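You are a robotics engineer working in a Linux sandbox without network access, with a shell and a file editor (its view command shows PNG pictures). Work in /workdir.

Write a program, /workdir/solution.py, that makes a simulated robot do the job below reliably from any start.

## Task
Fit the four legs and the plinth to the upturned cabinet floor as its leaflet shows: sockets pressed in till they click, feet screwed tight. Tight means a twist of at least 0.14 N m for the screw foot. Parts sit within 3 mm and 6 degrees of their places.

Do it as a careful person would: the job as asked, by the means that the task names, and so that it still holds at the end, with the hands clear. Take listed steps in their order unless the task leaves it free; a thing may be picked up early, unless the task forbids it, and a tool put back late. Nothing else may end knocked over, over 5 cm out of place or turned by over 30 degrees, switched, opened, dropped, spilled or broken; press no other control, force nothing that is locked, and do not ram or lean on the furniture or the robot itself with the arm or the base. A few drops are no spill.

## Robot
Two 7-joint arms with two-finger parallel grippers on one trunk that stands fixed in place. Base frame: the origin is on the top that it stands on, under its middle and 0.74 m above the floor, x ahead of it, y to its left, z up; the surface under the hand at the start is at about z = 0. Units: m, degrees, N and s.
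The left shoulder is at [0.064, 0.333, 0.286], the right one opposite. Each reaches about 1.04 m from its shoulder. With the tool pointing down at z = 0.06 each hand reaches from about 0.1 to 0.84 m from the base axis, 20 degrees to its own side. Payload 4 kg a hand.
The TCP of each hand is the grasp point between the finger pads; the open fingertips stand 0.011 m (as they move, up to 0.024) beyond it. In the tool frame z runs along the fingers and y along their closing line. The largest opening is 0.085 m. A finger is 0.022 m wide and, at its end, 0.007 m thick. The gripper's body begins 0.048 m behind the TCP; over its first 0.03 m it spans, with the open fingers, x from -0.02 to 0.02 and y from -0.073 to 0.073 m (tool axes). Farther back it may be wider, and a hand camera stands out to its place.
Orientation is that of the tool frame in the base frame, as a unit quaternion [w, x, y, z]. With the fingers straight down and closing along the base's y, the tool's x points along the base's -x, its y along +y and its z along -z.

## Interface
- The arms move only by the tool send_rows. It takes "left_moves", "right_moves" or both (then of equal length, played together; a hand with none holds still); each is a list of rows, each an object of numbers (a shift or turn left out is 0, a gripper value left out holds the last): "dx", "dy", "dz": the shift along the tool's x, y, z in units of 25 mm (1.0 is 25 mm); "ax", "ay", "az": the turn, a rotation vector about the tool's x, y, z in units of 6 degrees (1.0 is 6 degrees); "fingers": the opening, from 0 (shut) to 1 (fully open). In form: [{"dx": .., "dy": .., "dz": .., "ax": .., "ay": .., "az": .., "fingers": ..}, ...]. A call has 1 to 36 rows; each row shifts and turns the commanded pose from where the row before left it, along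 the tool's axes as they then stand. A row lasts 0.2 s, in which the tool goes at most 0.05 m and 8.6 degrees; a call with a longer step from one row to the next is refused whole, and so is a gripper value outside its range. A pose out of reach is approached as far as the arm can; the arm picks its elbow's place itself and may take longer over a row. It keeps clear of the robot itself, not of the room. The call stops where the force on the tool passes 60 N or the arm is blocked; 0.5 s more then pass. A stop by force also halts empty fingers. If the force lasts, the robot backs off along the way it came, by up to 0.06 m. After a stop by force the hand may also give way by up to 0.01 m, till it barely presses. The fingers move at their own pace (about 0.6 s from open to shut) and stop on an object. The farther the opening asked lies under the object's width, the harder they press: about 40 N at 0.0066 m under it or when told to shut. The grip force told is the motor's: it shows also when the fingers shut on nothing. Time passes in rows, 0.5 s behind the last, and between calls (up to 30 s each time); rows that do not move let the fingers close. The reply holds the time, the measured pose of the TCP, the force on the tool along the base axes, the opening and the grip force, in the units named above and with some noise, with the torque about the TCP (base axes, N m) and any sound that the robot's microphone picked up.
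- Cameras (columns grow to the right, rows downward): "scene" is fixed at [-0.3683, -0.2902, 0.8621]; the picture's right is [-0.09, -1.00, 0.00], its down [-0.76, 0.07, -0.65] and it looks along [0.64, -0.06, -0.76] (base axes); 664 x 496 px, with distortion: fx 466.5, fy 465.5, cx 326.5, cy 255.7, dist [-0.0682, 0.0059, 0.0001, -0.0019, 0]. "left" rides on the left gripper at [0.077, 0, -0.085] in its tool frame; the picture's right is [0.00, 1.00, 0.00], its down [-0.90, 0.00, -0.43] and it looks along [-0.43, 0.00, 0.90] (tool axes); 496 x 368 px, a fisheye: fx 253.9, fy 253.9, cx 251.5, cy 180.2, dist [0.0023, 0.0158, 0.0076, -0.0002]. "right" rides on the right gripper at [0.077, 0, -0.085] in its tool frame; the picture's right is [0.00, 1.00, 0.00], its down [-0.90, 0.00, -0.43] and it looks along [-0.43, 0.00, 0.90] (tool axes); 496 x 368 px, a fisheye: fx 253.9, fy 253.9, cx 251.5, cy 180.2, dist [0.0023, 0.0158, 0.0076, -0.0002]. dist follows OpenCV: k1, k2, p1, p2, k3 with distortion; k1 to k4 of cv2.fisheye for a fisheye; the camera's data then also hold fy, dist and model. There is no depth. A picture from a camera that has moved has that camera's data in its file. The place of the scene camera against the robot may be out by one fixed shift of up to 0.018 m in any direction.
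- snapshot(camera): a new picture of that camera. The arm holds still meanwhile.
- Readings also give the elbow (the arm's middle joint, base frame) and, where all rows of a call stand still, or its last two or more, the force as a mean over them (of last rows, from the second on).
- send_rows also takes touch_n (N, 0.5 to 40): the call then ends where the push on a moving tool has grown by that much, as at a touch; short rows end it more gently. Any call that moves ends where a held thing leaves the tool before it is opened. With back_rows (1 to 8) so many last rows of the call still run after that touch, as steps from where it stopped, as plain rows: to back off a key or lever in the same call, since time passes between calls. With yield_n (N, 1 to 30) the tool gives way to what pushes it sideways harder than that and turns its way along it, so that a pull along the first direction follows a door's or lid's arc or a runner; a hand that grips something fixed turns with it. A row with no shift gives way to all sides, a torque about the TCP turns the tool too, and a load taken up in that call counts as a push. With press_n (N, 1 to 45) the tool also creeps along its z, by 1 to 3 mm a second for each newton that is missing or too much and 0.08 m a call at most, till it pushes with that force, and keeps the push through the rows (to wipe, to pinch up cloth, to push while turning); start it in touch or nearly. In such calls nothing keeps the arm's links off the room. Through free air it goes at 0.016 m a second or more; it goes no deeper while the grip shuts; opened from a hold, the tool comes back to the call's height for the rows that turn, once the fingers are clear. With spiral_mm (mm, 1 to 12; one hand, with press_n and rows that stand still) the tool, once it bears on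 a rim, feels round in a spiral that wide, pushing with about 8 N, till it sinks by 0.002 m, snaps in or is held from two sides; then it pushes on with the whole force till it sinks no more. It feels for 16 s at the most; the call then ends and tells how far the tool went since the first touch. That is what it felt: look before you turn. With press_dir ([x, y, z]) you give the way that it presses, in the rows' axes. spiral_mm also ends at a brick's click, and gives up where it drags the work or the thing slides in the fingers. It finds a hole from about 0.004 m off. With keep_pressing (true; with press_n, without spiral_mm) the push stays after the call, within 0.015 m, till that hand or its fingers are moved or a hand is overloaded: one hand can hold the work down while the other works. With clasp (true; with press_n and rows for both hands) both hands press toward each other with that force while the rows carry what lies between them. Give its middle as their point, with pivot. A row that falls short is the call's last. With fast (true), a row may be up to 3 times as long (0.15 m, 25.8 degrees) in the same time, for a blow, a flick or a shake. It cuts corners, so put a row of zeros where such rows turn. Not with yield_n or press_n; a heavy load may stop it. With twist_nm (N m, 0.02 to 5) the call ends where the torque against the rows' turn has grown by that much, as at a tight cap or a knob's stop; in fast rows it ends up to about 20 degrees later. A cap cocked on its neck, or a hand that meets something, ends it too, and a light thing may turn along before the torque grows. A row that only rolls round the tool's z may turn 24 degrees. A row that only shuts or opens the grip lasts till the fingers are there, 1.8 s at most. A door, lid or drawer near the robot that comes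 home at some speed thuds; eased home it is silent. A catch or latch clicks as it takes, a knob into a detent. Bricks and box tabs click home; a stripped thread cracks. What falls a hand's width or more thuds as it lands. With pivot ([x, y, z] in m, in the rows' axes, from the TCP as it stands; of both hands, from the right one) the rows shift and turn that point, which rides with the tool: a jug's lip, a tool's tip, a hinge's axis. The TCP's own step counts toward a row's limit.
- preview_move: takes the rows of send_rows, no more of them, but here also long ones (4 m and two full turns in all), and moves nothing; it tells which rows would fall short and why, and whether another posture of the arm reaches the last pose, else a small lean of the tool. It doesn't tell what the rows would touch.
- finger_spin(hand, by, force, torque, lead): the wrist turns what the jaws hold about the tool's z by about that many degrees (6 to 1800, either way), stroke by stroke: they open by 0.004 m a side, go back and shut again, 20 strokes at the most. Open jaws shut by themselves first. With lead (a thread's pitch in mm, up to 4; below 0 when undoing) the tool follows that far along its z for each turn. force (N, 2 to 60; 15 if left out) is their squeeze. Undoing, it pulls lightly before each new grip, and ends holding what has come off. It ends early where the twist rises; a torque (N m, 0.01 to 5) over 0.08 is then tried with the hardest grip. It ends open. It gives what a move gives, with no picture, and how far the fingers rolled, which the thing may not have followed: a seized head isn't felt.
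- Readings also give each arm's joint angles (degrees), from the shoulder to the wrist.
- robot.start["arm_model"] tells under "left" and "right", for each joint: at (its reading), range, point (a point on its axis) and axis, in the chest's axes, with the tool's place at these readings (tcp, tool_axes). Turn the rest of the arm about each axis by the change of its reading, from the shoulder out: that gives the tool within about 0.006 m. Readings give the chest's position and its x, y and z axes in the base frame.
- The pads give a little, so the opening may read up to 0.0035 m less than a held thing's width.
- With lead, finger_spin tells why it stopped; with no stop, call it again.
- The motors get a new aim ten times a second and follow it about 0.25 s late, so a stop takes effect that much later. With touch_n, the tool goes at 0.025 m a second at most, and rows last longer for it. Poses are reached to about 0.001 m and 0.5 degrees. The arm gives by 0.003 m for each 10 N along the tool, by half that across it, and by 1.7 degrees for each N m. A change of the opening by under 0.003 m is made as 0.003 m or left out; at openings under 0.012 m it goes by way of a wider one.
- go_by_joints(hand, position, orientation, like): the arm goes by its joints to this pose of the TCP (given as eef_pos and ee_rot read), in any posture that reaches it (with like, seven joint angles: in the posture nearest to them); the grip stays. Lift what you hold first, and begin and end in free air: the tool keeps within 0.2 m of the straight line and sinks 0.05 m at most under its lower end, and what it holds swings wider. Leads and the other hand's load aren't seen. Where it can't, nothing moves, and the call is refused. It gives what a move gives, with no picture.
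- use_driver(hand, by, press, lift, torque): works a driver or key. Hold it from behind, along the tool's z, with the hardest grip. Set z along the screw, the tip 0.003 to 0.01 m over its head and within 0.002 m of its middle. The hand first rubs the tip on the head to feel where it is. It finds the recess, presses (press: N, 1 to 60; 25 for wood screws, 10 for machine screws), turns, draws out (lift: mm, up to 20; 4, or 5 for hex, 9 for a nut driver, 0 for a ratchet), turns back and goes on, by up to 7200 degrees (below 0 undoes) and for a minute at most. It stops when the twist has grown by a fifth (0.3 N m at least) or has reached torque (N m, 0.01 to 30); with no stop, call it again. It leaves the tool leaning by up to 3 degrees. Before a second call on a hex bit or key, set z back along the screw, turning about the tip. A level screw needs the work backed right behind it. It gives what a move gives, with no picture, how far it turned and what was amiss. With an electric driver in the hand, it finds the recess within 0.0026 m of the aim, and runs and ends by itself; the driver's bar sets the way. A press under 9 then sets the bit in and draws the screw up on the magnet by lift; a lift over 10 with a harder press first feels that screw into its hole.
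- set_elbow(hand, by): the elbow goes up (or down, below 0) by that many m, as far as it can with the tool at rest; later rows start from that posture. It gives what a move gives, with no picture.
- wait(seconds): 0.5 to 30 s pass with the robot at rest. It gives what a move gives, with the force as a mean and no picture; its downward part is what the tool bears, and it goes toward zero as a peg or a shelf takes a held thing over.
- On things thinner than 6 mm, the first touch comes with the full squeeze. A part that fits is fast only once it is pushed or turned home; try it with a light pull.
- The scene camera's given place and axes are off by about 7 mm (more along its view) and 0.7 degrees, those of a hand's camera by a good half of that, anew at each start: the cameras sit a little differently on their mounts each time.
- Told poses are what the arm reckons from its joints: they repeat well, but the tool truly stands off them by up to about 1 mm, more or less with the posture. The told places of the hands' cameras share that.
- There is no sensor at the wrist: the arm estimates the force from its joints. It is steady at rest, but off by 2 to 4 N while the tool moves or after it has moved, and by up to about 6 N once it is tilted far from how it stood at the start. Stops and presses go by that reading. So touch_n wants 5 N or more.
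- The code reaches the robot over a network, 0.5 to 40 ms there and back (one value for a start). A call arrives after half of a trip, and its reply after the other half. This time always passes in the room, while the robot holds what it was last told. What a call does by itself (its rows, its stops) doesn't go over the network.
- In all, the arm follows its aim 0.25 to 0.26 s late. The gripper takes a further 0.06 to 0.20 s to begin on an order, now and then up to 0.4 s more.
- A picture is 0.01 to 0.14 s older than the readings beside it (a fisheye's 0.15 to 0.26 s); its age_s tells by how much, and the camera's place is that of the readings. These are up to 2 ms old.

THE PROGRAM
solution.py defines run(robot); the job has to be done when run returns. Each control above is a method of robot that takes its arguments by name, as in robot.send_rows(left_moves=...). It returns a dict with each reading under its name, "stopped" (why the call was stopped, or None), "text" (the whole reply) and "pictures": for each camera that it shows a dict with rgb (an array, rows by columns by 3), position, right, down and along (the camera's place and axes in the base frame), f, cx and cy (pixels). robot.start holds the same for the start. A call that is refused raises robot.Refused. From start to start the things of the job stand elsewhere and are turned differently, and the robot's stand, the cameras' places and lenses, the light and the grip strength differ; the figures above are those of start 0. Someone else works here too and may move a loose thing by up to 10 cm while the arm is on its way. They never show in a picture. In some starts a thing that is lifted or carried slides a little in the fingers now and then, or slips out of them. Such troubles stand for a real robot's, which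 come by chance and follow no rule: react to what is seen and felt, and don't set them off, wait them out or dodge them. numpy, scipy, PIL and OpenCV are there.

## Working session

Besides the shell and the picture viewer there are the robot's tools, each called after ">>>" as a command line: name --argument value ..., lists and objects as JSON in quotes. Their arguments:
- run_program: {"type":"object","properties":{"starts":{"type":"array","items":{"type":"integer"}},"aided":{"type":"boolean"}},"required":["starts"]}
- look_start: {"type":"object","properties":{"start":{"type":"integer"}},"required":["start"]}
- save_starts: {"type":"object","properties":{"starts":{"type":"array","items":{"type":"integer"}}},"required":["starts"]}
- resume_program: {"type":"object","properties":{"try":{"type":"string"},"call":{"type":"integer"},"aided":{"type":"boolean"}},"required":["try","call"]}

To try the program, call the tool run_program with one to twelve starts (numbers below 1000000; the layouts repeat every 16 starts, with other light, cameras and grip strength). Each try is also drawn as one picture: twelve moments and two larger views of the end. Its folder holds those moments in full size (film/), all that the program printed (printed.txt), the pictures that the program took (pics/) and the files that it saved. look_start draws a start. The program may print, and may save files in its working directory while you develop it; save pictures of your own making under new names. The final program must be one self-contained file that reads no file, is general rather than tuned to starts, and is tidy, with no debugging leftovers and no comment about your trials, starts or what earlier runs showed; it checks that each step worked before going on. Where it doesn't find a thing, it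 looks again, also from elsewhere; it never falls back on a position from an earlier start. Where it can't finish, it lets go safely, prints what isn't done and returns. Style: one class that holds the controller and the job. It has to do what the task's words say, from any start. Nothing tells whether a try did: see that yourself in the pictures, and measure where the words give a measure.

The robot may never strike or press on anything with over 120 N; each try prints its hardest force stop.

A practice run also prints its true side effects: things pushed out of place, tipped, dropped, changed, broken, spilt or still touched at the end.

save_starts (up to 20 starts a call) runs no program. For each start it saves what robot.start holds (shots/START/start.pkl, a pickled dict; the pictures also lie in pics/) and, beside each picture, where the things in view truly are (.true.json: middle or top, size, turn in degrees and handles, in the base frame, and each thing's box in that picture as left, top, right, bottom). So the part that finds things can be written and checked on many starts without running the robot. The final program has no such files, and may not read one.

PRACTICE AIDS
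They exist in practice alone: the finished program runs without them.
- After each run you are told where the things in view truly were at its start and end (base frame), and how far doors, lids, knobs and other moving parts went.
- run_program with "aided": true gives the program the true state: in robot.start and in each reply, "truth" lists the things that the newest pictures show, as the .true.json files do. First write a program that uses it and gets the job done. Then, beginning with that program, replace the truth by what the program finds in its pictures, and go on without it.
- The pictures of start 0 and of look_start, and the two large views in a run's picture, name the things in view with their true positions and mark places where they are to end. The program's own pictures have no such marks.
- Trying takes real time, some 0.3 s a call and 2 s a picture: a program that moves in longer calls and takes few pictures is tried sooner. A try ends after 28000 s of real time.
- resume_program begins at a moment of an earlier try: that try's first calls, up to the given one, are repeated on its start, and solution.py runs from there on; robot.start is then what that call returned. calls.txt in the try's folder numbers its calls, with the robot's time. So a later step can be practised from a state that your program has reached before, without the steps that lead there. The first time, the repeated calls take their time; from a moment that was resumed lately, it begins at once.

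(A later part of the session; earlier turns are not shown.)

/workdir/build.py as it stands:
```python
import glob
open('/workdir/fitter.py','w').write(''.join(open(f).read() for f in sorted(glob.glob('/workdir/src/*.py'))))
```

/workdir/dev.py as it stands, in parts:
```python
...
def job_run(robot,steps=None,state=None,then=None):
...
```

```bash
cd /workdir && cat src/20_robot.py src/25_search.py
```

```text
# ------------------------------------------------------------------------------- the robot

FULLY_OPEN = 0.085
JOINT_SPEED = 20.0


class Setback(Exception):
    """A step did not work; it may be tried again."""


class Refusal(Setback):
    """The robot did not accept a call; nothing has moved."""


class LegFitter:
    """The controller and the job."""

    def __init__(self, robot):
        self.robot = robot
        self.readings = dict(robot.start)
        self.hand = "right"
        self.arms, self.mounts, self.balances = {}, {}, {}
        for hand in ("left", "right"):
            model = robot.start["arm_model"][hand]
            tool = shift(model["tcp"])
            tool[:3, :3] = Rotation.from_matrix(np.transpose(model["tool_axes"])).as_matrix()
            low, high = np.transpose(model["range"])
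            self.arms[hand] = SimpleNamespace(
                at=np.array(model["at"]), points=np.array(model["point"]), tool=tool,
                axes=unit(np.array(model["axis"])), chest=robot.start["chest position"],
                low=low + [6, 6, 6, 12, 8, 5, 8], high=high - [6, 6, 6, 1.5, 8, 5, 8])
            self.mounts[hand] = inverse(self.tool(hand)) @ camera_pose(robot.start["pictures"][hand])
        self.kit = self.panel = self.held = None
        self.things, self.unclear = [], []
        self.parked = {}
        self.random = np.random.default_rng(0)

    # ---- readings and commands

    @property
    def arm(self):
        return self.arms[self.hand]

    def tool(self, hand=None):
        w, x, y, z = self.readings[f"{hand or self.hand}_ee_rot"]
        pose = shift(self.readings[f"{hand or self.hand}_eef_pos"])
        pose[:3, :3] = Rotation.from_quat([x, y, z, w]).as_matrix()
        return pose

    def joints(self, hand=None):
        return np.array(self.readings[f"{hand or self.hand}_joint angles"])

    def opening(self, hand=None):
        return min(self.readings[f"{hand or self.hand}_width"], FULLY_OPEN)

    def command(self, name, **arguments):
        try:
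            reply = getattr(self.robot, name)(**arguments)
        except self.robot.Refused as refusal:
            raise Refusal(f"{name} was refused: {refusal}") from refusal
        self.readings.update(reply)
        return reply

    def send(self, rows, **options):
        reply = self.command("send_rows", **{f"{self.hand}_moves": rows}, **options)
        if self.held and not self.holds():
            raise Setback(f"the {self.held.kind} is not between the fingers")
        return reply

    def set_fingers(self, opening):
        return self.send([{"fingers": float(opening / FULLY_OPEN)}])

    def rows_to(self, goal, step=0.03, turn_step=5.0):
        """Rows that take the tool straight to a pose."""
        change = inverse(self.tool()) @ goal
        twist = Rotation.from_matrix(change[:3, :3]).as_rotvec(degrees=True)
        count = min(int(max(norm(change[:3, 3]) / step, norm(twist) / turn_step)) + 1, 33)
        moves = [np.r_[change[:3, 3] @ turn(twist, i / count)[:3, :3] / 0.025, twist / 6] / count
                 for i in range(count)]
        return [dict(zip(("dx", "dy", "dz", "ax", "ay", "az"), move.tolist())) for move in moves]

    def move(self, goal, step=0.03, **options):
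        """Go straight to a pose through free air."""
        reply = self.send(self.rows_to(goal, step), **options)
        if reply["stopped"]:
            raise Setback(f"a move was stopped: {reply['stopped']}")

    def creep(self, goal):
        """The same among the parts, where a touch ends the move."""
        self.move(goal, 0.005, touch_n=12.0)

    def make_view(self, picture, hand=None):
        view = SimpleNamespace(rgb=picture["rgb"].astype(np.float32), lens=picture, hand=hand,
                               pose=camera_pose(picture))
        view.free = np.ones(view.rgb.shape[:2], np.uint8)
        if hand:
            view.tool = self.tool(hand)
            view.pose = view.tool @ self.mounts[hand]
            _, centres, radii = arm_spheres(self.arms[hand], self.joints(hand)[None],
                                            self.opening(hand))
            ahead = (centres[0] - view.tool[:3, 3]) @ view.tool[:3, 2] > -0.09
            view.free = paint(unhidden(view, centres[0, ahead], radii[ahead]), view, np.eye(4),
                              TRUNK, 0)
        return view

    def picture(self):
        """A picture of the working hand's camera, taken once the arm has come to rest."""
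        self.command("wait", seconds=0.5)
        reply = self.command("snapshot", camera=self.hand)
        view = self.make_view(reply["pictures"][self.hand], self.hand)
        return develop(view, self.balances[self.hand]) if self.hand in self.balances else view

    # ---- planning moves

    def fixtures(self):
        bodies = [(np.eye(4), TRUNK)]
        if self.kit is not None:
            bodies += [(self.kit, (prism,)) for prism in KIT]
            bodies += [(self.kit @ shift(LEAFLET_FOOT) @ turn(X, LEAFLET_LEAN), LEAFLET)]
        return bodies

    def parts(self, without=()):
        return [(thing.pose, SOLIDS[thing.kind]) for thing in self.things
                if not any(thing is other for other in (self.held, *without))]

    def other_hand(self):
        return "left" if self.hand == "right" else "right"

    def other_arm(self):
        """The arm that isn't working, as a body."""
        idle = self.other_hand()
        joints = self.parked.get(idle, self.joints(idle))
        _, centres, radii = arm_spheres(self.arms[idle], joints[None], self.opening(idle))
        return np.eye(4), [Prism(x, y, r, r, z - r, z + r, r, 1.0)
                           for (x, y, z), r in zip(centres[0], radii) if r > 0.01]

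    def obstacles(self, ground=LOOSE_LAYER):
        """What the arm has to avoid; by default the whole layer in which loose parts may lie."""
        return [(np.eye(4), ground), self.other_arm(), *self.fixtures(), *self.parts()]

    def clearance(self, joints, bodies):
        """The least gap between the bodies and the arm with what it holds, for each posture."""
        tools, centres, radii = arm_spheres(self.arm, joints, self.opening())
        gaps = (distance_to(bodies, centres, 0.11) - radii).min(1)
        if self.held:
            load = carry(tools @ self.held.grip.pose, filling(self.held.kind, 0.012))
            gaps = np.minimum(gaps, distance_to(bodies, load, 0.035).min(1))
        return np.minimum(gaps, 0.035)

    def effort(self, joints):
        """Roughly the seconds needed to reach the postures, plus a toll for awkward ones."""
        change = abs(joints - self.joints())
        return (change.max(-1) + 0.1 * change.sum(-1)) / JOINT_SPEED + self.awkwardness(joints)

    @staticmethod
    def awkwardness(joints):
        size = abs(joints)
        return (size[..., 2] / 40 + np.maximum(size[..., 4] - 60, 0) / 15
                + np.maximum(15 - size[..., 5], 0) / 5 + np.maximum(30 - size[..., 3], 0) / 8)

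    def reachable(self, paths, costs, margin=0.012):
        """Yield (index, first posture) for paths of tool poses that the arm can follow.

        The cheapest come first. A path begins in free air and goes on by straight moves.
        """
        wanted = np.flatnonzero(np.isfinite(costs))
        rough, index = arm_postures(self.arm, paths[wanted, 0])
        index = wanted[index]
        order = np.argsort(costs[index] + self.effort(rough))
        high, low = self.obstacles(), self.obstacles(TABLE)
        for batch in np.array_split(order, len(order) // 60 + 1) if len(order) else ():
            first, valid = arm_settle(self.arm, rough[batch], paths[index[batch], 0])
            valid &= self.clearance(first, high) > margin
            joints = first
            for goals in np.swapaxes(paths[index[batch]], 0, 1)[1:]:
                if valid.any():
                    joints, reached = arm_settle(self.arm, joints, goals, steps=5)
                    _, centres, radii = arm_spheres(self.arm, joints, self.opening())
                    gaps = distance_to(low, centres[:, radii > 0.02]) - radii[radii > 0.02]
                    valid &= reached & (gaps.min(1) > 0.002)
            yield from zip(index[batch][valid], first[valid])

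    def hop_is_clear(self, start, end, bodies):
        """Whether a straight move of the joints keeps clear and near the tool's straight way."""
        path = np.linspace(start, end, int(abs(end - start).max() / 1.5) + 4)
        places = arm_chain(self.arm, path)[0][:, :3, 3]
        if (norm(places - np.linspace(places[0], places[-1], len(path))).max() > 0.17
                or places[:, 2].min() < places[[0, -1], 2].min() - 0.04):
            return False
        gaps = self.clearance(path, bodies)
        from_start, from_end = abs(path - start).max(1), abs(path - end).max(1)
        wanted = np.minimum(gaps[0] + 0.0004 * from_start, gaps[-1] + 0.0004 * from_end) - 0.002
        return (gaps >= np.minimum(wanted, 0.018)).all()

    def raised(self, joints, rise):
        """A posture like the given one, with the tool higher and drawn in if need be."""
        tool = arm_chain(self.arm, joints[None])[0][0]
        inward = unit((self.arm.points[0] - tool[:3, 3]) * [1, 1, 0])
        goals = shift(rise * (Z + np.outer([0, 0.5, 1, -0.5], inward))) @ tool
        postures, valid = arm_settle(self.arm, np.tile(joints, (4, 1)), goals, steps=8)
        return postures[valid][0] if valid.any() else joints

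    def route(self, goal):
        """Postures that lead clear of everything to the goal, or None.

        A tree of hops grows from either end, first upward and then at random, till they meet.
        """
        start, bodies = self.joints(), self.obstacles()
        if self.hop_is_clear(start, goal, bodies):
            return [goal]
        margin = np.clip(self.clearance(np.array([start, goal]), bodies).min(), 0.008, 0.018)
        trees = [[start]], [[goal]]
        for attempt in range(500):
            own, other = trees[attempt % 2], trees[1 - attempt % 2]
            way = own[0]
            if attempt < 16:
                share, rise = divmod(attempt // 2, 4)
                stop = self.raised(way[0] + (other[0][0] - way[0]) * (0.5 - 0.5 * share),
                                   0.02 + 0.05 * rise)
            else:
                aim = (start + (goal - start) * self.random.uniform(-0.2, 1.2)
                       + self.random.normal(0, [30, 20, 30, 25, 25, 30, 40]))
                way = min(own, key=lambda way: norm(way[-1] - aim))
                stop = way[-1] + unit(aim - way[-1]) * self.random.uniform(10, 45)
            stop = np.clip(stop, self.arm.low, self.arm.high)
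            if (self.clearance(stop[None], bodies)[0] < margin
                    or not self.hop_is_clear(way[-1], stop, bodies)):
                continue
            own.append(way + [stop])
            for rest in [other[0], *sorted(other[1:], key=lambda way: norm(way[-1] - stop))[:2]]:
                if self.hop_is_clear(stop, rest[-1], bodies):
                    stops = own[-1] + rest[::-1]
                    return self.shortened(stops[::-1] if attempt % 2 else stops, bodies)
        return None

    def shortened(self, stops, bodies):
        """A route without its start and without the stops that can be skipped."""
        if len(stops) == 1:
            return []
        last = next(i for i in range(len(stops) - 1, 0, -1)
                    if i == 1 or self.hop_is_clear(stops[0], stops[i], bodies))
        return [stops[last], *self.shortened(stops[last:], bodies)]

    def follow(self, route):
        for posture in route:
            if abs(posture - self.joints()).max() < 0.8:
                continue
            goal = arm_chain(self.arm, posture[None])[0][0]
            x, y, z, w = Rotation.from_matrix(goal[:3, :3]).as_quat().tolist()
            reply = self.command("go_by_joints", hand=self.hand, position=goal[:3, 3].tolist(),
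                                 orientation=[w, x, y, z], like=posture.tolist())
            if reply["stopped"]:
                raise Setback(f"a move was stopped: {reply['stopped']}")

    def go_to_one(self, options, tries=8):
        """Go to the first (label, posture) that can be reached and return its label."""
        barred = []
        for label, posture in itertools.islice(options, 400):
            if any(abs(posture - other)[:6].max() < 12 and abs(posture - other)[6] < 70
                   for other in barred):
                continue
            route = self.route(posture)
            if route is not None:
                try:
                    self.follow(route)
                    return label
                except Refusal as refusal:
                    print(f"Taking another way, as {refusal}")
            barred.append(posture)
            if len(barred) == tries:
                break
        raise Setback("there is no clear way for the arm")

    def park(self):
        """Fold the working arm away to its own side."""
        side = 1 if self.hand == "left" else -1
        places = [self.arm.points[0] * [1, 1, 0] + turn(Z, side * heading)[:3, 0] * 0.3 + Z * 0.32
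                  for heading in (30, 50, 10)]
        goals = combine(shift(places), turn(Z, np.arange(0, 360, 15)), POINTING_DOWN)
        self.go_to_one(self.reachable(goals[:, None], np.repeat([0, 3, 3], 24)))
        self.parked[self.hand] = self.joints()

    def use(self, hand):
        if hand != self.hand:
            self.park()
            self.hand = hand

    def look_at(self, target, distance, unlike=(), like=None, without=()):
        """Take a picture of a point, from other sides than the given views or turned like a pose."""
        leans = np.r_[[np.eye(4)], turn(turn(Z, np.arange(0, 360, 45))[:, :3, 0], [[20], [40]])
                      .reshape(-1, 4, 4)]
        tools = combine(leans, turn(Z, np.arange(0, 360, 20)), POINTING_DOWN)
        aims = carry(self.mounts[self.hand], distance * unit(np.array(
            [[0, -0.15, 1], [-0.35, -0.2, 1], [0.35, -0.2, 1], [0, -0.4, 1]])))
        goals = shift(target) @ combine(tools, shift(-aims))
        lines = (goals @ self.mounts[self.hand])[:, :3, 3] - target
        costs = np.tile([0, 0.7, 0.7, 0.7], len(tools)) + angle(goals[:, :3, 2], -Z) / 25
        costs += np.maximum(angle(lines, Z) - 35, 0) / 3
        for view in unlike:
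            costs += np.maximum(42 - angle(lines, view.pose[:3, 3] - target), 0) / 2.5
        if like is not None:
            costs += turn_between(goals, like) / 2
        sight = target + lines[:, None] * np.linspace(0.2, 0.9, 10)[:, None]
        hiders = [self.other_arm(), *self.fixtures(), *self.parts(without)]
        costs += np.maximum(0.025 - distance_to(hiders, sight).min(1), 0) * 250
        self.go_to_one(self.reachable(goals[:, None], costs, margin=0.02))
        return self.picture()

    # ---- finding the work

    def locate_kit(self):
        views = [self.make_view(picture, name if name in self.arms else None)
                 for name, picture in self.robot.start["pictures"].items()]
        for self.hand in self.arms:
            self.move(shift(Z * max(0.33 - self.tool()[2, 3], 0)) @ self.tool())
        for _ in range(4):
            self.kit, match = find_kit(views)
            if match > 0.5:
                return
            self.move(shift(0.04 * Z) @ self.tool() @ turn(Z, 40))
            views.append(self.picture())
        raise Setback("the kit is not in sight")

    def calibrate_camera(self):
        """Find the panel by its holes, and from them where the camera sits on the hand."""
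        middle, views = self.kit[:3, 3] + PANEL_TOP * Z, []
        outward = middle - self.arm.points[0]
        facing = turn(Z, np.degrees(np.arctan2(outward[1], outward[0])))
        for heading, lean, distance in ((45, 0, 0.3), (90, 20, 0.27), (135, 0, 0.24),
                                        (180, -20, 0.27), (225, 0, 0.24), (270, 20, 0.27),
                                        (315, 0, 0.3), (225, -20, 0.33), (135, 20, 0.33)):
            like = facing @ turn(Z, heading) @ POINTING_DOWN @ turn(Y, lean)
            views.append(self.look_at(middle, distance, like=like))
            if self.panel is None:
                self.panel = find_panel(views[-1], self.kit)
            if self.panel is not None and len(views) >= 6:
                mount, panel, count, miss = calibrate(views, self.mounts[self.hand], self.panel)
                if count >= 28 and miss < 0.7:
                    views = [seen_from(view, mount) for view in views]
                    self.mounts[self.hand], self.panel = mount, right_way_round(views, panel)
                    agrees = self.panel[:3, 0] @ self.kit[:3, 0] > 0
                    self.kit = self.panel @ turn(Z, 0 if agrees else 180)
                    self.balances[self.hand] = colour_balance(views, self.kit)
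                    return [develop(view, self.balances[self.hand]) for view in views]
        raise Setback("the panel's holes are not in sight")


    def look_round(self, point, count=3, distance=0.3, without=()):
        """Pictures of a point from several sides, as many as can be had."""
        views = []
        for _ in range(count):
            try:
                views.append(self.look_at(point, distance, unlike=views, without=without))
            except Setback:
                break
        return views

    def loose(self, *kinds):
        return [thing for thing in self.things if thing.leg is None and thing is not self.held
                and thing.kind in (kinds or SOLIDS)]

    def missing(self):
        """The kinds of which not all parts are accounted for."""
        kinds = [thing.kind for thing in self.things]
        return [kind for kind in SOLIDS if kinds.count(kind) < (1 if kind == "plinth" else 4)]

    def add(self, kind, pose):
        if kind in self.missing():
            self.things.append(SimpleNamespace(kind=kind, pose=pose, leg=None, home=False,
                                               failures=[], moves=0))

    def take_stock(self, views, middle, half, tries=4):
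        """Bring the list of loose parts up to date within a box; return places worth a look."""
        middle = carry(inverse(self.kit), middle[None])[0]
        low, high = np.r_[middle[:2] - half, 0.002], np.r_[middle[:2] + half, 0.115]
        high[1] = min(high[1], LEAFLET_FOOT[1] + 0.02)
        for thing in self.loose():
            centre = middle_of(thing.kind, thing.pose)
            near = best_views(views, centre, 4)
            if near and (abs(carry(inverse(self.kit), centre[None])[0] - middle)[:2] < half).all():
                pose, quality = fit_shape(thing.kind, thing.pose, near,
                                          self.fixtures() + self.parts([thing]))
                if quality > GOOD_FIT - 0.05:
                    thing.pose = pose
                else:
                    self.forget(thing)
        if "plinth" in self.missing():
            margin = np.array([0.2, 0.2, 0])
            pose, quality = find_plinth(views, self.kit, low - margin + 0.01 * Z,
                                        high + margin * [1, 0, 0], self.fixtures() + self.parts())
            if quality > GOOD_FIT - 0.1:
                self.add("plinth", pose)
        kinds = [kind for kind in self.missing() if kind != "plinth"]
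        if not kinds:
            return []
        found, suspects = find_parts(views, self.kit, low, high, self.parts(), self.fixtures(),
                                     kinds, tries)
        for kind, pose, _ in sorted(found, key=lambda part: -part[2]):
            self.add(kind, pose)
        return suspects

    def forget(self, thing):
        self.things = [other for other in self.things if other is not thing]

    def search_near(self, point):
        """Look round a place where something has changed."""
        self.open_hand()
        point = point * [1, 1, 0] + 0.03 * Z
        views = self.look_round(point, 4, 0.27)
        for suspect in self.take_stock(views, point, np.array([0.16, 0.16]), 14)[:2]:
            if self.missing():
                self.take_stock(views + self.look_round(suspect, 3, 0.2), suspect,
                                np.array([0.07, 0.07]), 14)

    def survey(self, views=(), wide=False):
        """Look over the mat and the table round it till all parts are found."""
        self.open_hand()
        spots = [(0.18, -0.15), (0.42, -0.1), (-0.15, -0.2), (-0.36, 0.05), (-0.4, -0.17)]
        if wide:
            spots += [(-0.55, 0.1), (0.0, 0.1), (0.35, 0.12), (0.55, 0.0), (0.4, -0.32)]
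        views = list(views)
        for spot in carry(self.kit, np.c_[spots, np.full(len(spots), 0.03)]):
            views += self.look_round(spot)
        middle = carry(self.kit, np.array([[0, -0.08, 0]]))[0]
        suspects = self.take_stock(views, middle, np.array([0.66, 0.32]) + 0.1 * wide)
        for suspect in sorted(suspects, key=lambda place: norm(place - middle))[:8]:
            if self.missing():
                self.take_stock(self.look_round(suspect, 4, 0.22), suspect, np.array([0.09, 0.09]),
                                14)
```

```bash
cd /workdir && cat src/30_plan.py src/40_handle.py
```

```text
    # ---- planning grips

    def rate(self, tools, widths, openings):
        """A cost for having the hand grip or let go at each pose; infinite where it can't."""
        goals, costs = tools.reshape(-1, 4, 4), np.full(tools.shape[:-2], np.inf).ravel()
        widths, openings = (np.broadcast_to(sizes, tools.shape[:-2]).ravel()
                            for sizes in (widths, openings))
        index = np.flatnonzero(goals[:, 2, 2] < -0.1)
        rough, owner = arm_postures(self.arm, goals[index])
        np.minimum.at(costs, index[owner], self.awkwardness(rough))
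        bodies = self.obstacles(TABLE)
        for width, opening in set(zip(widths, openings)):
            index = np.flatnonzero(np.isfinite(costs) & (widths == width) & (openings == opening))
            gaps = np.full(len(index), 0.01)
            for fingers, back in ((opening, 0), (width + 0.008, 0), (opening, 0.015),
                                  (opening, 0.03), (opening, 0.045)):
                free = gaps > 0.0015
                gaps[free] = np.minimum(gaps[free], hand_gap(backed(goals[index[free]], back),
                                                             fingers, bodies))
            costs[index] += np.where(gaps > 0.0015, np.maximum(0.007 - gaps, 0) * 2500, np.inf)
        return (costs + angle(goals[:, :3, 2], -Z) / 15).reshape(tools.shape[:-2])

    @staticmethod
    def pick_paths(tools, bottoms):
        """From on high to the grip, and up again with a part that has those lowest points."""
        return np.stack([aloft(backed(tools)), backed(tools), tools, aloft(tools, bottoms)], -3)

    def place_options(self, kind, tools, seat, costs, width):
        """Yield (path, posture): from on high to a view of the seat, over it, down, and away."""
        tools, costs = tools[np.isfinite(costs)], costs[np.isfinite(costs)]
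        swings, distances, lifts, tolls = np.transpose(PLINTH_HOVERS if kind == "plinth" else HOVERS)
        away = -unit(tools[:, :3, 0] * [1, 1, 0]) @ turn(Z, swings)[:, :3, :3]
        offsets = away * distances[:, None, None] + lifts[:, None, None] * Z
        rise = (ENTRY[kind] + 0.015) * Z
        moves = shift(rise + offsets * np.linspace(0.25, 1, 4)[:, None, None, None])
        if kind == "plinth":
            moves = moves @ seat @ tipped(RING_TIP) @ inverse(seat)
        bodies = self.obstacles(TABLE)
        gaps = np.minimum(hand_gap(moves @ tools, width + 0.004, bodies),
                          distance_to(bodies, carry(moves @ seat, filling(kind, 0.008)), 0.01).min(-1))
        costs = np.where(gaps.min(0) > 0.007, costs + tolls[:, None], np.inf)
        beside = moves[-1] @ tools
        paths = np.stack(np.broadcast_arrays(
            aloft(beside, seat[2, 3] + rise[2] + lifts[:, None]), beside, shift(rise) @ tools, tools,
            backed(tools), aloft(backed(tools))), -3).reshape(costs.size, 6, 4, 4)
        for index, posture in self.reachable(paths, costs.ravel()):
            yield paths[index], posture

    def pick_options(self, things, seat=None, lean=180):
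        """Yield ((thing, grip), posture) for grips; with a seat, for those that can go there."""
        if not things:
            return
        kind = things[0].kind
        ways = grips(kind)
        turns = len(ways.poses)
        starts = np.concatenate([thing.pose @ ways.poses for thing in things])
        costs = self.rate(starts, ways.width, ways.opening) + ways.toll
        costs[:, angle(ways.poses[0, :, :3, 2], -Z) > lean + 1] = np.inf
        for number, thing in enumerate(things):
            own = slice(number * turns, (number + 1) * turns)
            for tool in thing.failures:
                costs[own] += 3 + np.maximum(30 - turn_between(starts[own], tool), 0)
        if seat is not None:
            ends = seat @ ways.poses
            end_costs = self.rate(ends, ways.width, ways.opening)
            costs += end_costs.min(0)

        @lru_cache(None)
        def can_be_placed(way):
            return seat is None or any(self.place_options(kind, ends[:, way], seat,
                                                          end_costs[:, way], ways.width[way]))

        bottoms = np.repeat([lowest_point(kind, thing.pose) for thing in things], turns)[:, None]
        paths = self.pick_paths(starts, bottoms).reshape(costs.size, -1, 4, 4)
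        for index, posture in self.reachable(paths, costs.ravel()):
            row, way = divmod(index, costs.shape[1])
            if can_be_placed(way):
                grip = SimpleNamespace(pose=inverse(ways.poses[row % turns, way]),
                                       width=ways.width[way], opening=ways.opening[way],
                                       rough=False)
                yield (things[row // turns], grip), posture

    def rough_options(self, thing):
        """The same for any pinch about a part's middle, which will do to move it elsewhere."""
        tools = combine(shift(middle_of(thing.kind, thing.pose)), turn(Z, np.arange(0, 360, 15)),
                        POINTING_DOWN, turn(Y, np.arange(-60, 61, 15)),
                        shift(np.outer([0.006, 0.014, 0.022], -Z)))
        across = carry(inverse(tools) @ thing.pose, corners(thing.kind))[..., 1]
        tools = tools @ shift(np.outer(across.min(1) + across.max(1), Y / 2))
        costs = self.rate(tools, FULLY_OPEN - 0.008, FULLY_OPEN) + np.tile([0, 4, 12], len(tools) // 3)
        costs[hand_gap(tools, 0.025, [(np.eye(4), TABLE), *self.fixtures()]) < 0.001] = np.inf
        for tool in thing.failures:
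            costs += np.maximum(30 - turn_between(tools, tool), 0)
        paths = self.pick_paths(tools, lowest_point(thing.kind, thing.pose))
        for index, posture in self.reachable(paths, costs + 100 * np.ptp(across, axis=1)):
            yield (thing, SimpleNamespace(pose=inverse(tools[index]) @ thing.pose, width=None,
                                          opening=FULLY_OPEN, rough=True)), posture

    def free_spots(self):
        """Flat, empty places for a part to rest, and a cost for each."""
        grid = np.stack(np.meshgrid(np.arange(-0.42, 0.43, 0.03), np.arange(-0.3, 0.17, 0.03),
                                    [0, MAT_TOP, PANEL_TOP]), -1).reshape(-1, 3)
        spots = carry(self.kit, grid)
        discs = spots[:, None] + np.r_[[0 * X], turn(Z, np.arange(0, 360, 30))[:, :3, 0] * 0.05]
        ground = [(np.eye(4), TABLE), *self.fixtures()]
        flat = ((distance_to(ground, discs - 0.002 * Z).max(1) < 0)
                & (distance_to(ground, discs + 0.004 * Z).min(1) > 0))
        room = distance_to(self.parts() + ground[1:2], spots + 0.03 * Z, 0.12)
        legs = norm(grid[:, None, :2] - LEGS).min(1)
        reach = norm((spots - self.arms["right"].points[0])[:, :2])
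        costs = 80 * abs(reach - 0.42) + 150 * (0.12 - room)
        usable = np.flatnonzero(flat & (room > 0.055) & (legs > 0.095))
        usable = usable[np.argsort(costs[usable])]
        return spots[usable], costs[usable]

    # ---- handling parts

    def holds(self):
        """Whether the fingers stand as far apart as the held part makes them."""
        return -0.006 < self.opening() - self.held.grip.width < 0.006

    def carried(self):
        """The held part's pose."""
        return self.tool() @ self.held.grip.pose

    def open_hand(self):
        if self.opening() < FULLY_OPEN - 0.003:
            self.set_fingers(FULLY_OPEN)

    def rise(self):
        bottom = lowest_point(self.held.kind, self.carried()) if self.held else np.inf
        self.move(aloft(self.tool(), bottom))

    def advance(self, goal, touch=8.0):
        """Go slowly to a pose, or till something is touched; return the way that is left.

        The force reading jumps now and then, so a touch counts once it is felt a second time.
        """
        left = np.inf
        for _ in range(4):
            stopped = self.send(self.rows_to(goal, 0.005), touch_n=touch)["stopped"]
            before, left = left, norm(goal[:3, 3] - self.tool()[:3, 3])
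            if not stopped or left < 0.002 or before - left < 0.002:
                break
        return left

    def let_go(self):
        """Open the fingers a little, and draw them back and up."""
        if self.held:
            self.held.pose, opening = self.carried(), self.held.grip.opening
            self.held = None
            self.set_fingers(opening)
        self.move(backed(self.tool()), 0.015)
        self.rise()

    def confirm(self, thing):
        """Check in a new picture that a part and its surroundings are as known, and refine it."""
        view, others = self.picture(), self.fixtures() + self.parts([thing])
        pose, quality = fit_shape(thing.kind, thing.pose, [view], others, (0.002,) * 3 + (2,) * 3)
        centre = middle_of(thing.kind, thing.pose)
        if quality < GOOD_FIT - 0.1 or norm(middle_of(thing.kind, pose) - centre) > 0.008:
            self.unclear.append(centre)
            raise Setback(f"the {thing.kind} is not where it was")
        thing.pose = pose
        if not thing.failures and something_new(view, centre, self.fixtures()[2:] + self.parts()
                                                + self.fixtures()[:1]):
            self.unclear.append(centre)
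            raise Setback(f"something has come near the {thing.kind}")

    def grasp(self, thing, grip):
        """From on high, take hold of a part."""
        try:
            self.confirm(thing)
            goal = thing.pose @ inverse(grip.pose)
            self.set_fingers(grip.opening)
            self.creep(backed(goal))
            if self.advance(goal, 10.0) > 0.004:
                self.let_go()
                self.unclear.append(thing.pose[:3, 3])
                raise Setback(f"the hand did not get round the {thing.kind}")
            self.set_fingers(0.0)
            self.held, thing.grip = thing, grip
            if grip.rough:
                grip.width = max(self.opening(), 0.012)
            if not self.holds():
                self.let_go()
                self.unclear.append(thing.pose[:3, 3])
                raise Setback(f"the fingers did not shut on the {thing.kind}")
        except Setback:
            thing.failures.append(thing.pose @ inverse(grip.pose))
            raise

    def take_hold(self, plan):
        """Grip a part as the plan offers, with either hand; False if it offers no way to."""
        for hand in ("right", "left"):
            working, self.hand = self.hand, hand
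            options = plan()
            first = next(options, None)
            self.hand = working
            if first:
                self.use(hand)
                self.open_hand()
                self.grasp(*self.go_to_one(itertools.chain([first], options)))
                return True
        return False

    def lift(self):
        self.move(shift(0.025 * Z) @ self.tool(), 0.008)
        self.rise()

    def measure_grip(self, view):
        """See how the part really sits in the fingers; it may have slid or swung in them."""
        kind, grip, slack = self.held.kind, self.held.grip.pose, (0.003,) * 3 + (4,) * 3
        fits = [fit_turned(kind, view.tool @ grip, [view], (), slack=slack)]
        slides = combine(*(shift(np.outer(np.arange(-6, 7), 0.003 * axis)) for axis in (X, Z)))
        for swing in (0, -10, 10, -20, 20, -30, 30, -45, 45, -60, 60):
            if fits[-1][1] > GOOD_FIT - 0.05:
                break
            swung = turn(Y, swing) @ grip
            guess = sweep(kind, view.tool @ swung, inverse(swung) @ slides @ swung, [view], ())
            fits.append(fit_turned(kind, guess, [view], (), slack=slack, reaches=(9, 6, 4, 2.5, 2)))
        pose, quality = max(fits, key=lambda fit: fit[1])
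        if quality < GOOD_FIT - 0.2:
            raise Setback(f"the {kind} in the hand can't be made out")
        return inverse(view.tool) @ pose

    def put_down(self):
        """Rest the held part at a free place, upright if possible, and look how it lies."""
        thing, grip = self.held, self.held.grip
        across = inverse(grip.pose)[:3, 1]
        level = turn(Z, 90 - np.degrees(np.arctan2(across[1], across[0])))
        stances = np.stack([np.eye(4), *turn(Y, [LYING[thing.kind], -LYING[thing.kind]]) @ level,
                            shift(-self.carried()[:3, 3]) @ self.carried()])
        stances = shift(-middle_of(thing.kind, stances) * [1, 1, 0]
                        - np.outer(lowest_point(thing.kind, stances), Z)) @ stances
        spots, costs = self.free_spots()
        headings = turn(Z, np.arange(0, 360, 20))
        seats = combine(shift(spots[:40]), headings, stances)
        tools = seats @ inverse(grip.pose)
        tolls = [np.inf] * 3 + [0] if grip.rough else [0, 25, 25, 45]
        costs = (self.rate(tools, grip.width, grip.opening) + np.tile(tolls, len(seats) // 4)
                 + np.repeat(costs[:40], 4 * len(headings)))
        paths = self.pick_paths(tools, lowest_point(thing.kind, seats))[:, ::-1]
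        goal = tools[self.go_to_one(self.reachable(paths, costs))]
        self.advance(shift(-0.015 * Z) @ goal, 6.0)
        self.let_go()
        thing.failures = []
        thing.moves += 1
        if grip.rough:
            self.unclear.append(thing.pose[:3, 3])
```

```bash
cd /workdir && cat src/50_job.py src/90_tail.py dev.py tr.sh
```

```text
    # ---- fitting parts

    def seat(self, kind, leg):
        """The pose of a part that has just been put in."""
        x, y = (0.0, LEGS[0, 1] - RINGS[0, 1]) if kind == "plinth" else LEGS[leg]
        return self.panel @ shift([x, y, SEAT[kind]])

    def fitted(self, kind, leg):
        return next((thing for thing in self.things if (thing.kind, thing.leg) == (kind, leg)), None)

    def mouth_offset(self, view, kind, leg):
        """How far the holes, socket or tube that take a part stand off their place in a picture."""
        if kind == "socket":
            numbers, pixels = match_holes(view, self.panel, 0.004)
            offsets = (at_height(view, pixels, self.panel[2, 3] + PANEL_TOP)
                       - carry(self.panel, HOLES[numbers]))[numbers // 2 == leg]
            return offsets.sum(0) / max(len(offsets), 1)
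        below = self.fitted("socket" if kind == "tube" else "tube", leg)
        lean = 0.1 if below.kind == "socket" else 1.0
        pose, quality = fit_shape(below.kind, below.pose, [view],
                                  self.parts([below]) + [(self.carried(), SOLIDS[kind])],
                                  (0.002, 0.002, 1e-4, lean, lean, 0.1), (8, 5, 3, 2))
        offset = top_of(below.kind, pose) - top_of(below.kind, below.pose)
        return offset * [1, 1, 0] * (quality > GOOD_FIT - 0.2)

    def line_up(self, leg):
        """Carry the held part near to its place and measure the grip; return goal and picture."""
        kind, grip = self.held.kind, self.held.grip
        seats = self.seat(kind, leg) @ alike(kind)
        for _ in range(3):
            tools = seats @ inverse(grip.pose)
            costs = self.rate(tools, grip.width, grip.opening)
            path = self.go_to_one(self.place_options(kind, tools, seats[0], costs, grip.width))
            self.creep(path[1])
            view = self.picture()
            grip.pose = self.measure_grip(view)
            goal = min(seats @ inverse(grip.pose), key=lambda pose: turn_between(pose, path[3]))
            if turn_between(goal, path[3]) < 8 and norm((goal - path[3])[:3, 3]) < 0.008:
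                return goal, view
            self.rise()
        raise Setback(f"the {kind} keeps shifting in the fingers")

    def press(self, force, seconds=1.0, **options):
        """Push straight down with the hand; tell whether something clicked."""
        down = (-self.tool()[2, :3]).tolist()
        return "snap" in self.send([{"dz": 0.0}] * round(seconds / 0.2), press_n=force,
                                   press_dir=down, **options)["text"]

    def plug_in(self, leg):
        """Put the held socket, tube or foot into what takes it."""
        thing, kind = self.held, self.held.kind
        goal, view = self.line_up(leg)
        goal = shift(self.mouth_offset(view, kind, leg)) @ goal
        for gap in (0.015, 0.008, 0.003):
            self.creep(shift((ENTRY[kind] + gap) * Z) @ goal)
        self.advance(shift(-0.001 * Z) @ goal)
        clicked = kind == "socket" and self.press(PUSH[kind], 2.0)
        if self.tool()[2, 3] - goal[2, 3] > ENTRY[kind] / 2:
            clicked = self.press(PUSH[kind], spiral_mm=4)
        if self.tool()[2, 3] - goal[2, 3] > ENTRY[kind] / 2:
            raise Setback(f"the {kind} did not go in")
        thing.home = clicked if kind == "socket" else kind == "tube"

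    def watch_plinth(self):
        """The held plinth's pose against the front tubes, as the other hand's camera sees it."""
        plinth, holder, parked = self.held, self.hand, dict(self.parked)
        tubes = [self.fitted("tube", leg) for leg in (0, 1)]
        plinth.pose, self.parked[holder] = self.carried(), self.joints()
        self.held, self.hand = None, self.other_hand()
        try:
            views = [view for tube in tubes for view in self.look_round(
                top_of("tube", tube.pose), 2, 0.2, without=[plinth, tube])]
            hiders = [self.other_arm(), *self.parts([plinth])]
            self.park()
        finally:
            self.held, self.hand, self.parked = plinth, holder, parked
        pose, quality = fit_shape("plinth", plinth.pose, views, hiders, (0.005,) * 3 + (3,) * 3,
                                  (9, 6, 4, 2.5, 2))
        if quality < GOOD_FIT - 0.2:
            raise Setback("the plinth in the hand can't be made out")
        rings = carry(pose, RINGS)
        for ring, tube in zip(rings, tubes):
            seen, quality = fit_shape("tube", tube.pose, views, [hiders[0], (pose, SOLIDS["plinth"]),
                                                                 *self.parts([tube])],
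                                      (0.002,) * 3 + (1, 1, 0.1))
            if quality > GOOD_FIT - 0.2:
                ring -= top_of("tube", seen) - top_of("tube", tube.pose)
        twist = turn(np.cross(pose[:3, 0], unit(rings[0] - rings[1])), np.degrees(1.0))
        return shift(rings.mean(0)) @ twist @ shift(-carry(pose, RINGS).mean(0)) @ pose

    def slip_on(self):
        """Put the held plinth's rings over the front tubes.

        They come down tipped and behind their places, are drawn forward against the tubes, which
        give a little and so centre in them, and are then levelled.
        """
        grip, seat = self.held.grip, self.seat("plinth", 0)

        def tool_for(tip, back, depth):
            return (seat @ shift([0, back, ENTRY["plinth"] - depth]) @ tipped(tip)
                    @ inverse(grip.pose))

        self.line_up(0)
        self.creep(tool_for(RING_TIP, 0.0023, -0.013))
        before = self.measure_grip(self.picture())
        grip.pose = inverse(self.tool()) @ self.watch_plinth()
        for tip, back, depth in ((1, 0.0023, -0.004), (1, 0.0023, 0.003), (1, -0.0017, 0.003),
                                 (0.5, -0.0017, 0.003), (0, -0.0017, 0.0035), (0, -0.001, 0.009)):
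            self.creep(tool_for(tip * RING_TIP, back, depth))
        if angle(self.measure_grip(self.picture())[:3, 0], before[:3, 0]) > 1.8:
            raise Setback("a ring has stayed on top of its tube")
        self.advance(tool_for(0, 0, 0.02))
        self.advance(tool_for(0, 0, ENTRY["plinth"] + 0.001))
        self.held.home = True

    def fasten(self, thing):
        """Take hold of a part that stands at its place, and press or screw it home."""
        kind = thing.kind
        if not self.take_hold(lambda: self.pick_options([thing], lean=0 if kind == "foot" else 30)):
            raise Setback(f"there is no way to get at the {kind}")
        if kind == "foot":
            self.held = None
            thing.home = any("rose" in self.command(
                "finger_spin", hand=self.hand, by=1800, force=20, torque=TWIST,
                lead=THREAD_PITCH * 1000)["text"] for _ in range(4))
            self.set_fingers(thing.grip.opening)
        else:
            if not self.press(PUSH[kind], 3.0) and kind == "socket":
                self.send(self.rows_to(shift(-0.003 * Z) @ self.tool(), 0.001))
            thing.home = True
        self.let_go()
        thing.pose = self.seat(kind, thing.leg) @ shift(-THREAD_LENGTH * (kind == "foot") * Z)

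    def inspect(self, thing, views):
        """Check that a part sits where it was put; if not, it counts as loose again."""
        kind, centre = thing.kind, middle_of(thing.kind, thing.pose)
        for again in (True, False):
            pose, quality = fit_shape(kind, thing.pose, views, self.fixtures() + self.parts([thing]),
                                      (0.003,) * 3 + (3,) * 3)
            off = middle_of(kind, pose) - centre
            if (quality > GOOD_FIT - 0.1 and norm(off[:2]) < 0.004 and abs(off[2]) < 0.002
                    and angle(pose[:3, 2], Z) < 4):
                return
            if again:
                self.open_hand()
                views = self.look_round(centre, 3, 0.22, without=[thing])
        thing.leg, thing.home = None, False
        self.unclear.append(centre)
        raise Setback(f"the {kind} does not sit as it should")

    # ---- the job

    def clear_up(self, kind, leg):
        """Look where things have changed; a part that stands in the given place stays there."""
        while self.unclear:
            self.use("right")
            self.search_near(self.unclear.pop())
        for thing in self.loose(kind):
            off = middle_of(kind, thing.pose) - middle_of(kind, self.seat(kind, leg))
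            if (norm(off[:2]) < 0.005 and off[2] < 0.75 * ENTRY[kind]
                    and angle(thing.pose[:3, 2], Z) < 8 and not self.fitted(kind, leg)):
                thing.leg = leg

    def fetch(self, kind, leg):
        """Lift a part so that it can be fitted, moving it or others to a better place if need be."""
        while True:
            if not self.loose(kind):
                self.use("right")
                self.survey(wide=True)
            wanted = self.loose(kind)
            if not wanted:
                raise Setback(f"no {kind} is to be found")
            if self.take_hold(partial(self.pick_options, wanted, self.seat(kind, leg))):
                return self.lift()
            movable = [thing for thing in wanted if thing.moves < 4]
            blockers = [other for other in self.loose("socket", "tube", "foot")
                        if other.kind != kind and other.moves < 2 and distance_to(
                            [(thing.pose, SOLIDS[kind]) for thing in wanted],
                            middle_of(other.kind, other.pose)) < 0.09]
            plans = [partial(self.pick_options, movable),
                     *(partial(self.pick_options, [other]) for other in blockers),
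                     *(partial(self.rough_options, thing) for thing in movable + blockers)]
            if not any(map(self.take_hold, plans)):
                raise Setback(f"there is no way to take hold of a {kind}")
            self.lift()
            self.put_down()
            self.clear_up(kind, leg)

    def recover(self):
        """Get back to free air after a setback, and take note of a part that has been lost."""
        for _ in range(3):
            if self.held and not self.holds():
                self.unclear.append(self.carried()[:3, 3])
                self.forget(self.held)
                self.held = None
            with suppress(Setback):
                return self.rise()

    def fit(self, kind, leg):
        """Do one step of the leaflet, trying again after setbacks."""
        for attempt in range(10):
            try:
                if self.held and (attempt % 3 == 0 or self.held.kind != kind or self.held.grip.rough):
                    self.put_down()
                if not self.held:
                    self.clear_up(kind, leg)
                thing = self.fitted(kind, leg)
                if thing is None:
                    if not self.held:
                        self.fetch(kind, leg)
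                    thing = self.held
                    if kind == "plinth":
                        self.slip_on()
                    else:
                        self.plug_in(leg)
                    self.let_go()
                    thing.leg, thing.pose, thing.failures = leg, self.seat(kind, leg), []
                    self.inspect(thing, [self.picture()])
                if not thing.home:
                    self.fasten(thing)
                    self.inspect(thing, [self.picture()])
                if thing.home:
                    return
            except Setback as setback:
                print(f"Trying again with the {kind}, as {setback}")
                self.recover()
        raise Setback(f"a {kind} could not be fitted")

    def prepare(self):
        self.locate_kit()
        self.hand = "right"
        self.use("left")
        self.calibrate_camera()
        self.use("right")
        self.survey(self.calibrate_camera())

    def run(self):
        try:
            self.prepare()
            for kind, leg in STEPS:
                self.fit(kind, leg)
        except Setback as setback:
            print(f"Giving up, as {setback}")
        with suppress(Setback):
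            self.park()

def run(robot):
    LegFitter(robot).run()
"""Dev harness: logs calls and views. Not part of the final program."""
import pickle, time, sys, os, traceback
import numpy as np
import fitter
from fitter import *

class Proxy:
    def __init__(s, robot):
        s.r=robot; s.start=robot.start; s.Refused=robot.Refused; s.n=0; s.truth=robot.start.get('truth')
        s.log=open('log.pkl','wb'); pickle.dump(('start',{},robot.start),s.log); s.log.flush()
        s.clock=0
    def __getattr__(s,name):
        f=getattr(s.r,name)
        def call(**k):
            s.n+=1
            try: r=f(**k)
            except s.Refused as e:
                pickle.dump((name,k,str(e)),s.log); s.log.flush(); raise
            if 'truth' in r: s.truth=r['truth']
            s.clock=r.get('clock',s.clock)
            pickle.dump((name,k,r),s.log); s.log.flush()
            return r
        return call

class Replay:
    class Refused(Exception): pass
        s.calls=load(path); s.start=s.calls[0][2]; s.n=0; s.truth=s.start.get('truth'); s.clock=0
    def __getattr__(s,name):
        def call(**k):
            s.n+=1
            if s.n>=len(s.calls): raise SystemExit('log ends')
            nm,kk,r=s.calls[s.n]
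            if nm!=name: raise SystemExit(f'replay differs at {s.n}: {name} vs {nm}')
            if isinstance(r,str): raise s.Refused(r)
            if 'truth' in r: s.truth=r['truth']
            s.clock=r.get('clock',s.clock)
            return r
        return call

def load(path):
    out=[]
    with open(path if path.endswith('.pkl') else path+'/log.pkl','rb') as f:
        while True:
            try: out.append(pickle.load(f))
            except (EOFError,pickle.UnpicklingError): return out

def survey_run(robot):
    t0=time.time()
    p=Proxy(robot); f=LegFitter(p)
    def say(*a): print(f'[{p.clock:.0f}s wall {time.time()-t0:.0f} cpu {time.process_time():.0f} #{p.n}]',*a,flush=True)
    f.clutter=[(np.eye(4),(block(3000,3000,0,110),))]
    f.locate_kit()
    f.hand='left'; f.park(); f.hand='right'
    f.calibrate_camera(); say('calibrated',f.panel[:3,3].round(4),f.mounts['right'][:3,3].round(4))
    views=[]
    for u,v in ((0.18,-0.15),(0.42,-0.1),(-0.15,-0.2),(-0.36,0.05),(-0.4,-0.17)):
        own=[]
        for _ in range(3):
            try: own.append(f.look_at(carry(f.kit,np.array([[u,v,0.03]]))[0],0.3,unlike=own))
            except Setback as e: say(e)
        views+=own
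    pickle.dump(dict(kit=f.kit,panel=f.panel,mounts=f.mounts),open('state.pkl','wb'))

def plinth_run(robot):
    p=Proxy(robot); f=LegFitter(p)
    f.clutter=[(np.eye(4),(block(3000,3000,0,95),))]
    f.locate_kit()
    f.hand='left'; f.park(); f.hand='right'
    f.calibrate_camera()
    for u in (-.135,.135):
        own=[]
        for _ in range(7):
            try: own.append(f.look_at(carry(f.kit,np.array([[u,.165,0.06]]))[0],0.17,unlike=own))
            except Setback as e: print(e)
    pickle.dump(dict(kit=f.kit,panel=f.panel,mounts=f.mounts),open('state.pkl','wb'))

KN={'leg socket':'socket','leg tube':'tube','screw foot':'foot','plinth board':'plinth'}
def brief(x):
    if isinstance(x,np.ndarray):
        if x.shape==(4,4): return f'<{(x[:3,3]*1000).round(1).tolist()} tilt{min(angle(x[:3,2],Z),angle(x[:3,2],-Z)):.1f} yaw{np.degrees(np.arctan2(x[1,0],x[0,0])):.1f}>'
        return str(x.round(4).tolist()) if x.size<8 else f'arr{x.shape}'
    if isinstance(x,SimpleNamespace):
        if hasattr(x,'kind'): return x.kind+brief(x.pose)
        if hasattr(x,'width'): return f'grip(lean {np.degrees(np.arctan2(inverse(x.pose)[2,0],-inverse(x.pose)[2,2])):.0f} h{inverse(x.pose)[2,3]*1000:.0f} o{x.opening*1000:.0f})'
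        return 'view'
    if isinstance(x,(list,tuple)): return '['+','.join(map(brief,x[:4]))+('..' if len(x)>4 else '')+']'
    if isinstance(x,float): return f'{x:.4g}'
    if isinstance(x,dict): return notes(x)
    return str(x)[:60]
def notes(r):
    if 'text' not in r: return 'dict'
    skip=('clock','left_','right_','chest','left joints','right joints')
    return ' | '.join(l for l in r['text'].split('\n') if not l.startswith(skip))[:200]
QUIET={'tool','joints','opening','command','send','rows_to','make_view','fixtures','parts','obstacles','clearance','effort','awkwardness','reachable','hop_is_clear','raised','route','follow','loose','missing','rate','pick_paths','place_paths','pick_options','holds','carried','seat','fitted','move','creep','picture','open_hand','look_at','go_to_one','rise','add','use','place_options','forget','look_round','arm','free_spots','run','take_hold','set_fingers','let_go','fetch','pick','insert','line_up','prepare','locate_kit','park','other_arm','other_hand','rough_options','lift','plug_in','slip_on','clear_up'}
def traced(p,log=None):
    log=log or open('trace.txt','w'); depth=[0]; t0=time.time()
    class T(LegFitter): pass
    fl=open('fits.pkl','wb')
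    def keep(kind,P,q=0): pickle.dump((p.n,kind,P,q),fl); fl.flush()
    def say(*a): print(f'{p.clock:5.0f} #{p.n:<4d}'+' '*depth[0],*a,file=log,flush=True)
    def wrap(name,fn):
        def w(s,*a,**k):
            big=name in('fit','fetch','pick','put_down','survey','search_near','recover','grasp','fasten')
            if big: say(name,*map(brief,a if name not in('pick','survey') else ()),s.hand if name=='grasp' else '')
            if name=='fit': pickle.dump({k:v for k,v in vars(s).items() if k!='robot'},open(f'state_{p.n}.pkl','wb'))
            before=s.held.grip.pose.copy() if name=='measure_grip' else None
            depth[0]+=1; FITS.clear()
            try: r=fn(s,*a,**k)
            except Setback as e:
                depth[0]-=1
                if not hasattr(e,'told'): e.told=1; say('!!',name,e,'q',np.round(FITS[-4:],2))
                raise
            depth[0]-=1
            if not big:
                x=''
                if name in('confirm','measure_grip','mouth_offset','inspect'): x='q'+str(np.round(FITS,2))
                if name=='measure_grip':
                    d=r@inverse(before); c=middle_of(s.held.kind,r)-middle_of(s.held.kind,before)
                    x+=f' moved {(c*1000).round(1)} rot {Rotation.from_matrix(d[:3,:3]).as_rotvec(degrees=True).round(1)}'+versus(s.held.kind,s.tool()@r)
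                if name=='measure_grip': keep(s.held.kind,s.tool()@r); say(name,x); return r
                if name=='watch_plinth':
                    keep('plinth',r); say(name,'q',np.round(FITS,2),'rings vs own',((carry(r,RINGS)-carry(s.carried(),RINGS))@s.panel[:3,:3]*1000).round(1).tolist(),versus('plinth',r)); return r
                if name=='inspect': keep(*LAST); x+=versus(*LAST)+' off'+str(((middle_of(*LAST)-middle_of(a[0].kind,a[0].pose))*1000).round(1)); a=()
                if name=='mouth_offset': r_=r*1000; x=str(r_.round(1))+x; say(name,x); keep(*LAST) if a[1]!='socket' else 0; return r
                if name=='confirm': keep(a[0].kind,a[0].pose)
                if name=='mouth_offset' and LAST and a[1]!='socket': keep(*LAST)
                if name=='confirm': x+=versus(a[0].kind,a[0].pose); a=()
                if name in('advance','press','set_fingers'): x=f"F{s.readings[s.hand+'_wrist_force']} M{s.readings[s.hand+'_ft_torque']} w{s.opening()*1000:.1f} z{s.tool()[2,3]*1000:.1f} {(s.readings['stopped'] or '').split(': ')[-1][:16]}"; a=[v for v in a if not isinstance(v,np.ndarray)]
                if name in('take_stock',): a=(); x=f'missing {s.missing()}'
                say(name,*map(brief,a),'->',brief(r) if r is not None else '',x)
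            return r
        return w
    def versus(kind,P):
        c=middle_of(kind,P); ts=[t for t in p.truth or [] if KN.get(t['name'])==kind]
        if not ts: return ''
        t=min(ts,key=lambda t:norm(c-t['centre'])); per={'socket':180,'tube':90,'foot':1,'plinth':360}[kind]
        return f" err{((c-t['centre'])*1000).round(1)} tilt {angle(P[:3,2],Z):.1f}/{t['tilt']} yaw {(np.degrees(np.arctan2(P[1,0],P[0,0]))-t['yaw']+per/2)%per-per/2:.1f}"
    for name,fn in list(vars(LegFitter).items()):
        if callable(fn) and not isinstance(fn,staticmethod) and not name.startswith('_') and name not in QUIET: setattr(T,name,wrap(name,fn))
    oc=LegFitter.command
    def command(s,name,**k):
        r=oc(s,name,**k)
        if name in('finger_spin',) or 'spiral_mm' in k or (name!='snapshot' and (('touch_n' not in k and r.get('stopped')) or ('heard' in r['text'] and 'snap' not in r['text']))): say(name,notes(r),f'z{s.tool()[2,3]*1000:.1f}')
        return r
    T.command=command; T.say=staticmethod(say)
    return T
FITS=[]; LAST=[]
_fs=fitter.fit_shape
def _fit(*a,**k):
    r=_fs(*a,**k); FITS.append(r[1]); LAST[:]=a[0],r[0]; return r
fitter.fit_shape=_fit

def job_run(robot,steps=None,state=None,then=None):
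    t0=time.time()
    p=Proxy(robot); T=traced(p)
    if steps is not None: fitter.STEPS[:]=steps
    if state:
        f=T.__new__(T); vars(f).update(pickle.load(open(state,'rb'))); f.robot=p; f.readings.update(robot.start); f.prepare=lambda:None
    else: f=T(p)
    try:
        if then: then(f)
        else: f.run()
    finally: T.say(f'END wall {time.time()-t0:.0f} cpu {time.process_time():.0f}')
#!/bin/bash
# tr.sh RUN [pattern]: compact trace
cut -c1-${W:-190} runs/$1/trace.txt | grep -E "${2:-.}"
```

```bash
cd /workdir && python3 build.py; cat > solution.py <<'EOF'
import os,sys
os.environ['OMP_NUM_THREADS']='1'
sys.path.insert(0,'/workdir')
import dev,fitter
K=int(os.getcwd().split('start')[-1].split('_')[0])
N={1:295,2:277,3:319,4:281,5:309,7:344}[K]
def run(robot): dev.job_run(robot,steps=[('plinth',0)],state=f'/workdir/runs/014_start{K}/state_{N}.pkl')
EOF
ls runs | tail -8; ls runs/014_start1 | head -30; sed -n 293,298p runs/014_start1/calls.txt | cut -c1-150
```

```text
013_start8
014_start0
014_start1
014_start2
014_start3
014_start4
014_start5
014_start7
calls.txt
film
film.png
fits.pkl
log.pkl
pics
printed.txt
solution.py
state_115.pkl
state_139.pkl
state_163.pkl
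state_197.pkl
state_220.pkl
state_244.pkl
state_272.pkl
state_295.pkl
state_92.pkl
trace.txt
293 465.8 s send_rows
294 466.8 s wait
295 466.8 s snapshot
296 468.1 s send_rows
297 470.5 s go_by_joints
298 471.5 s wait
```

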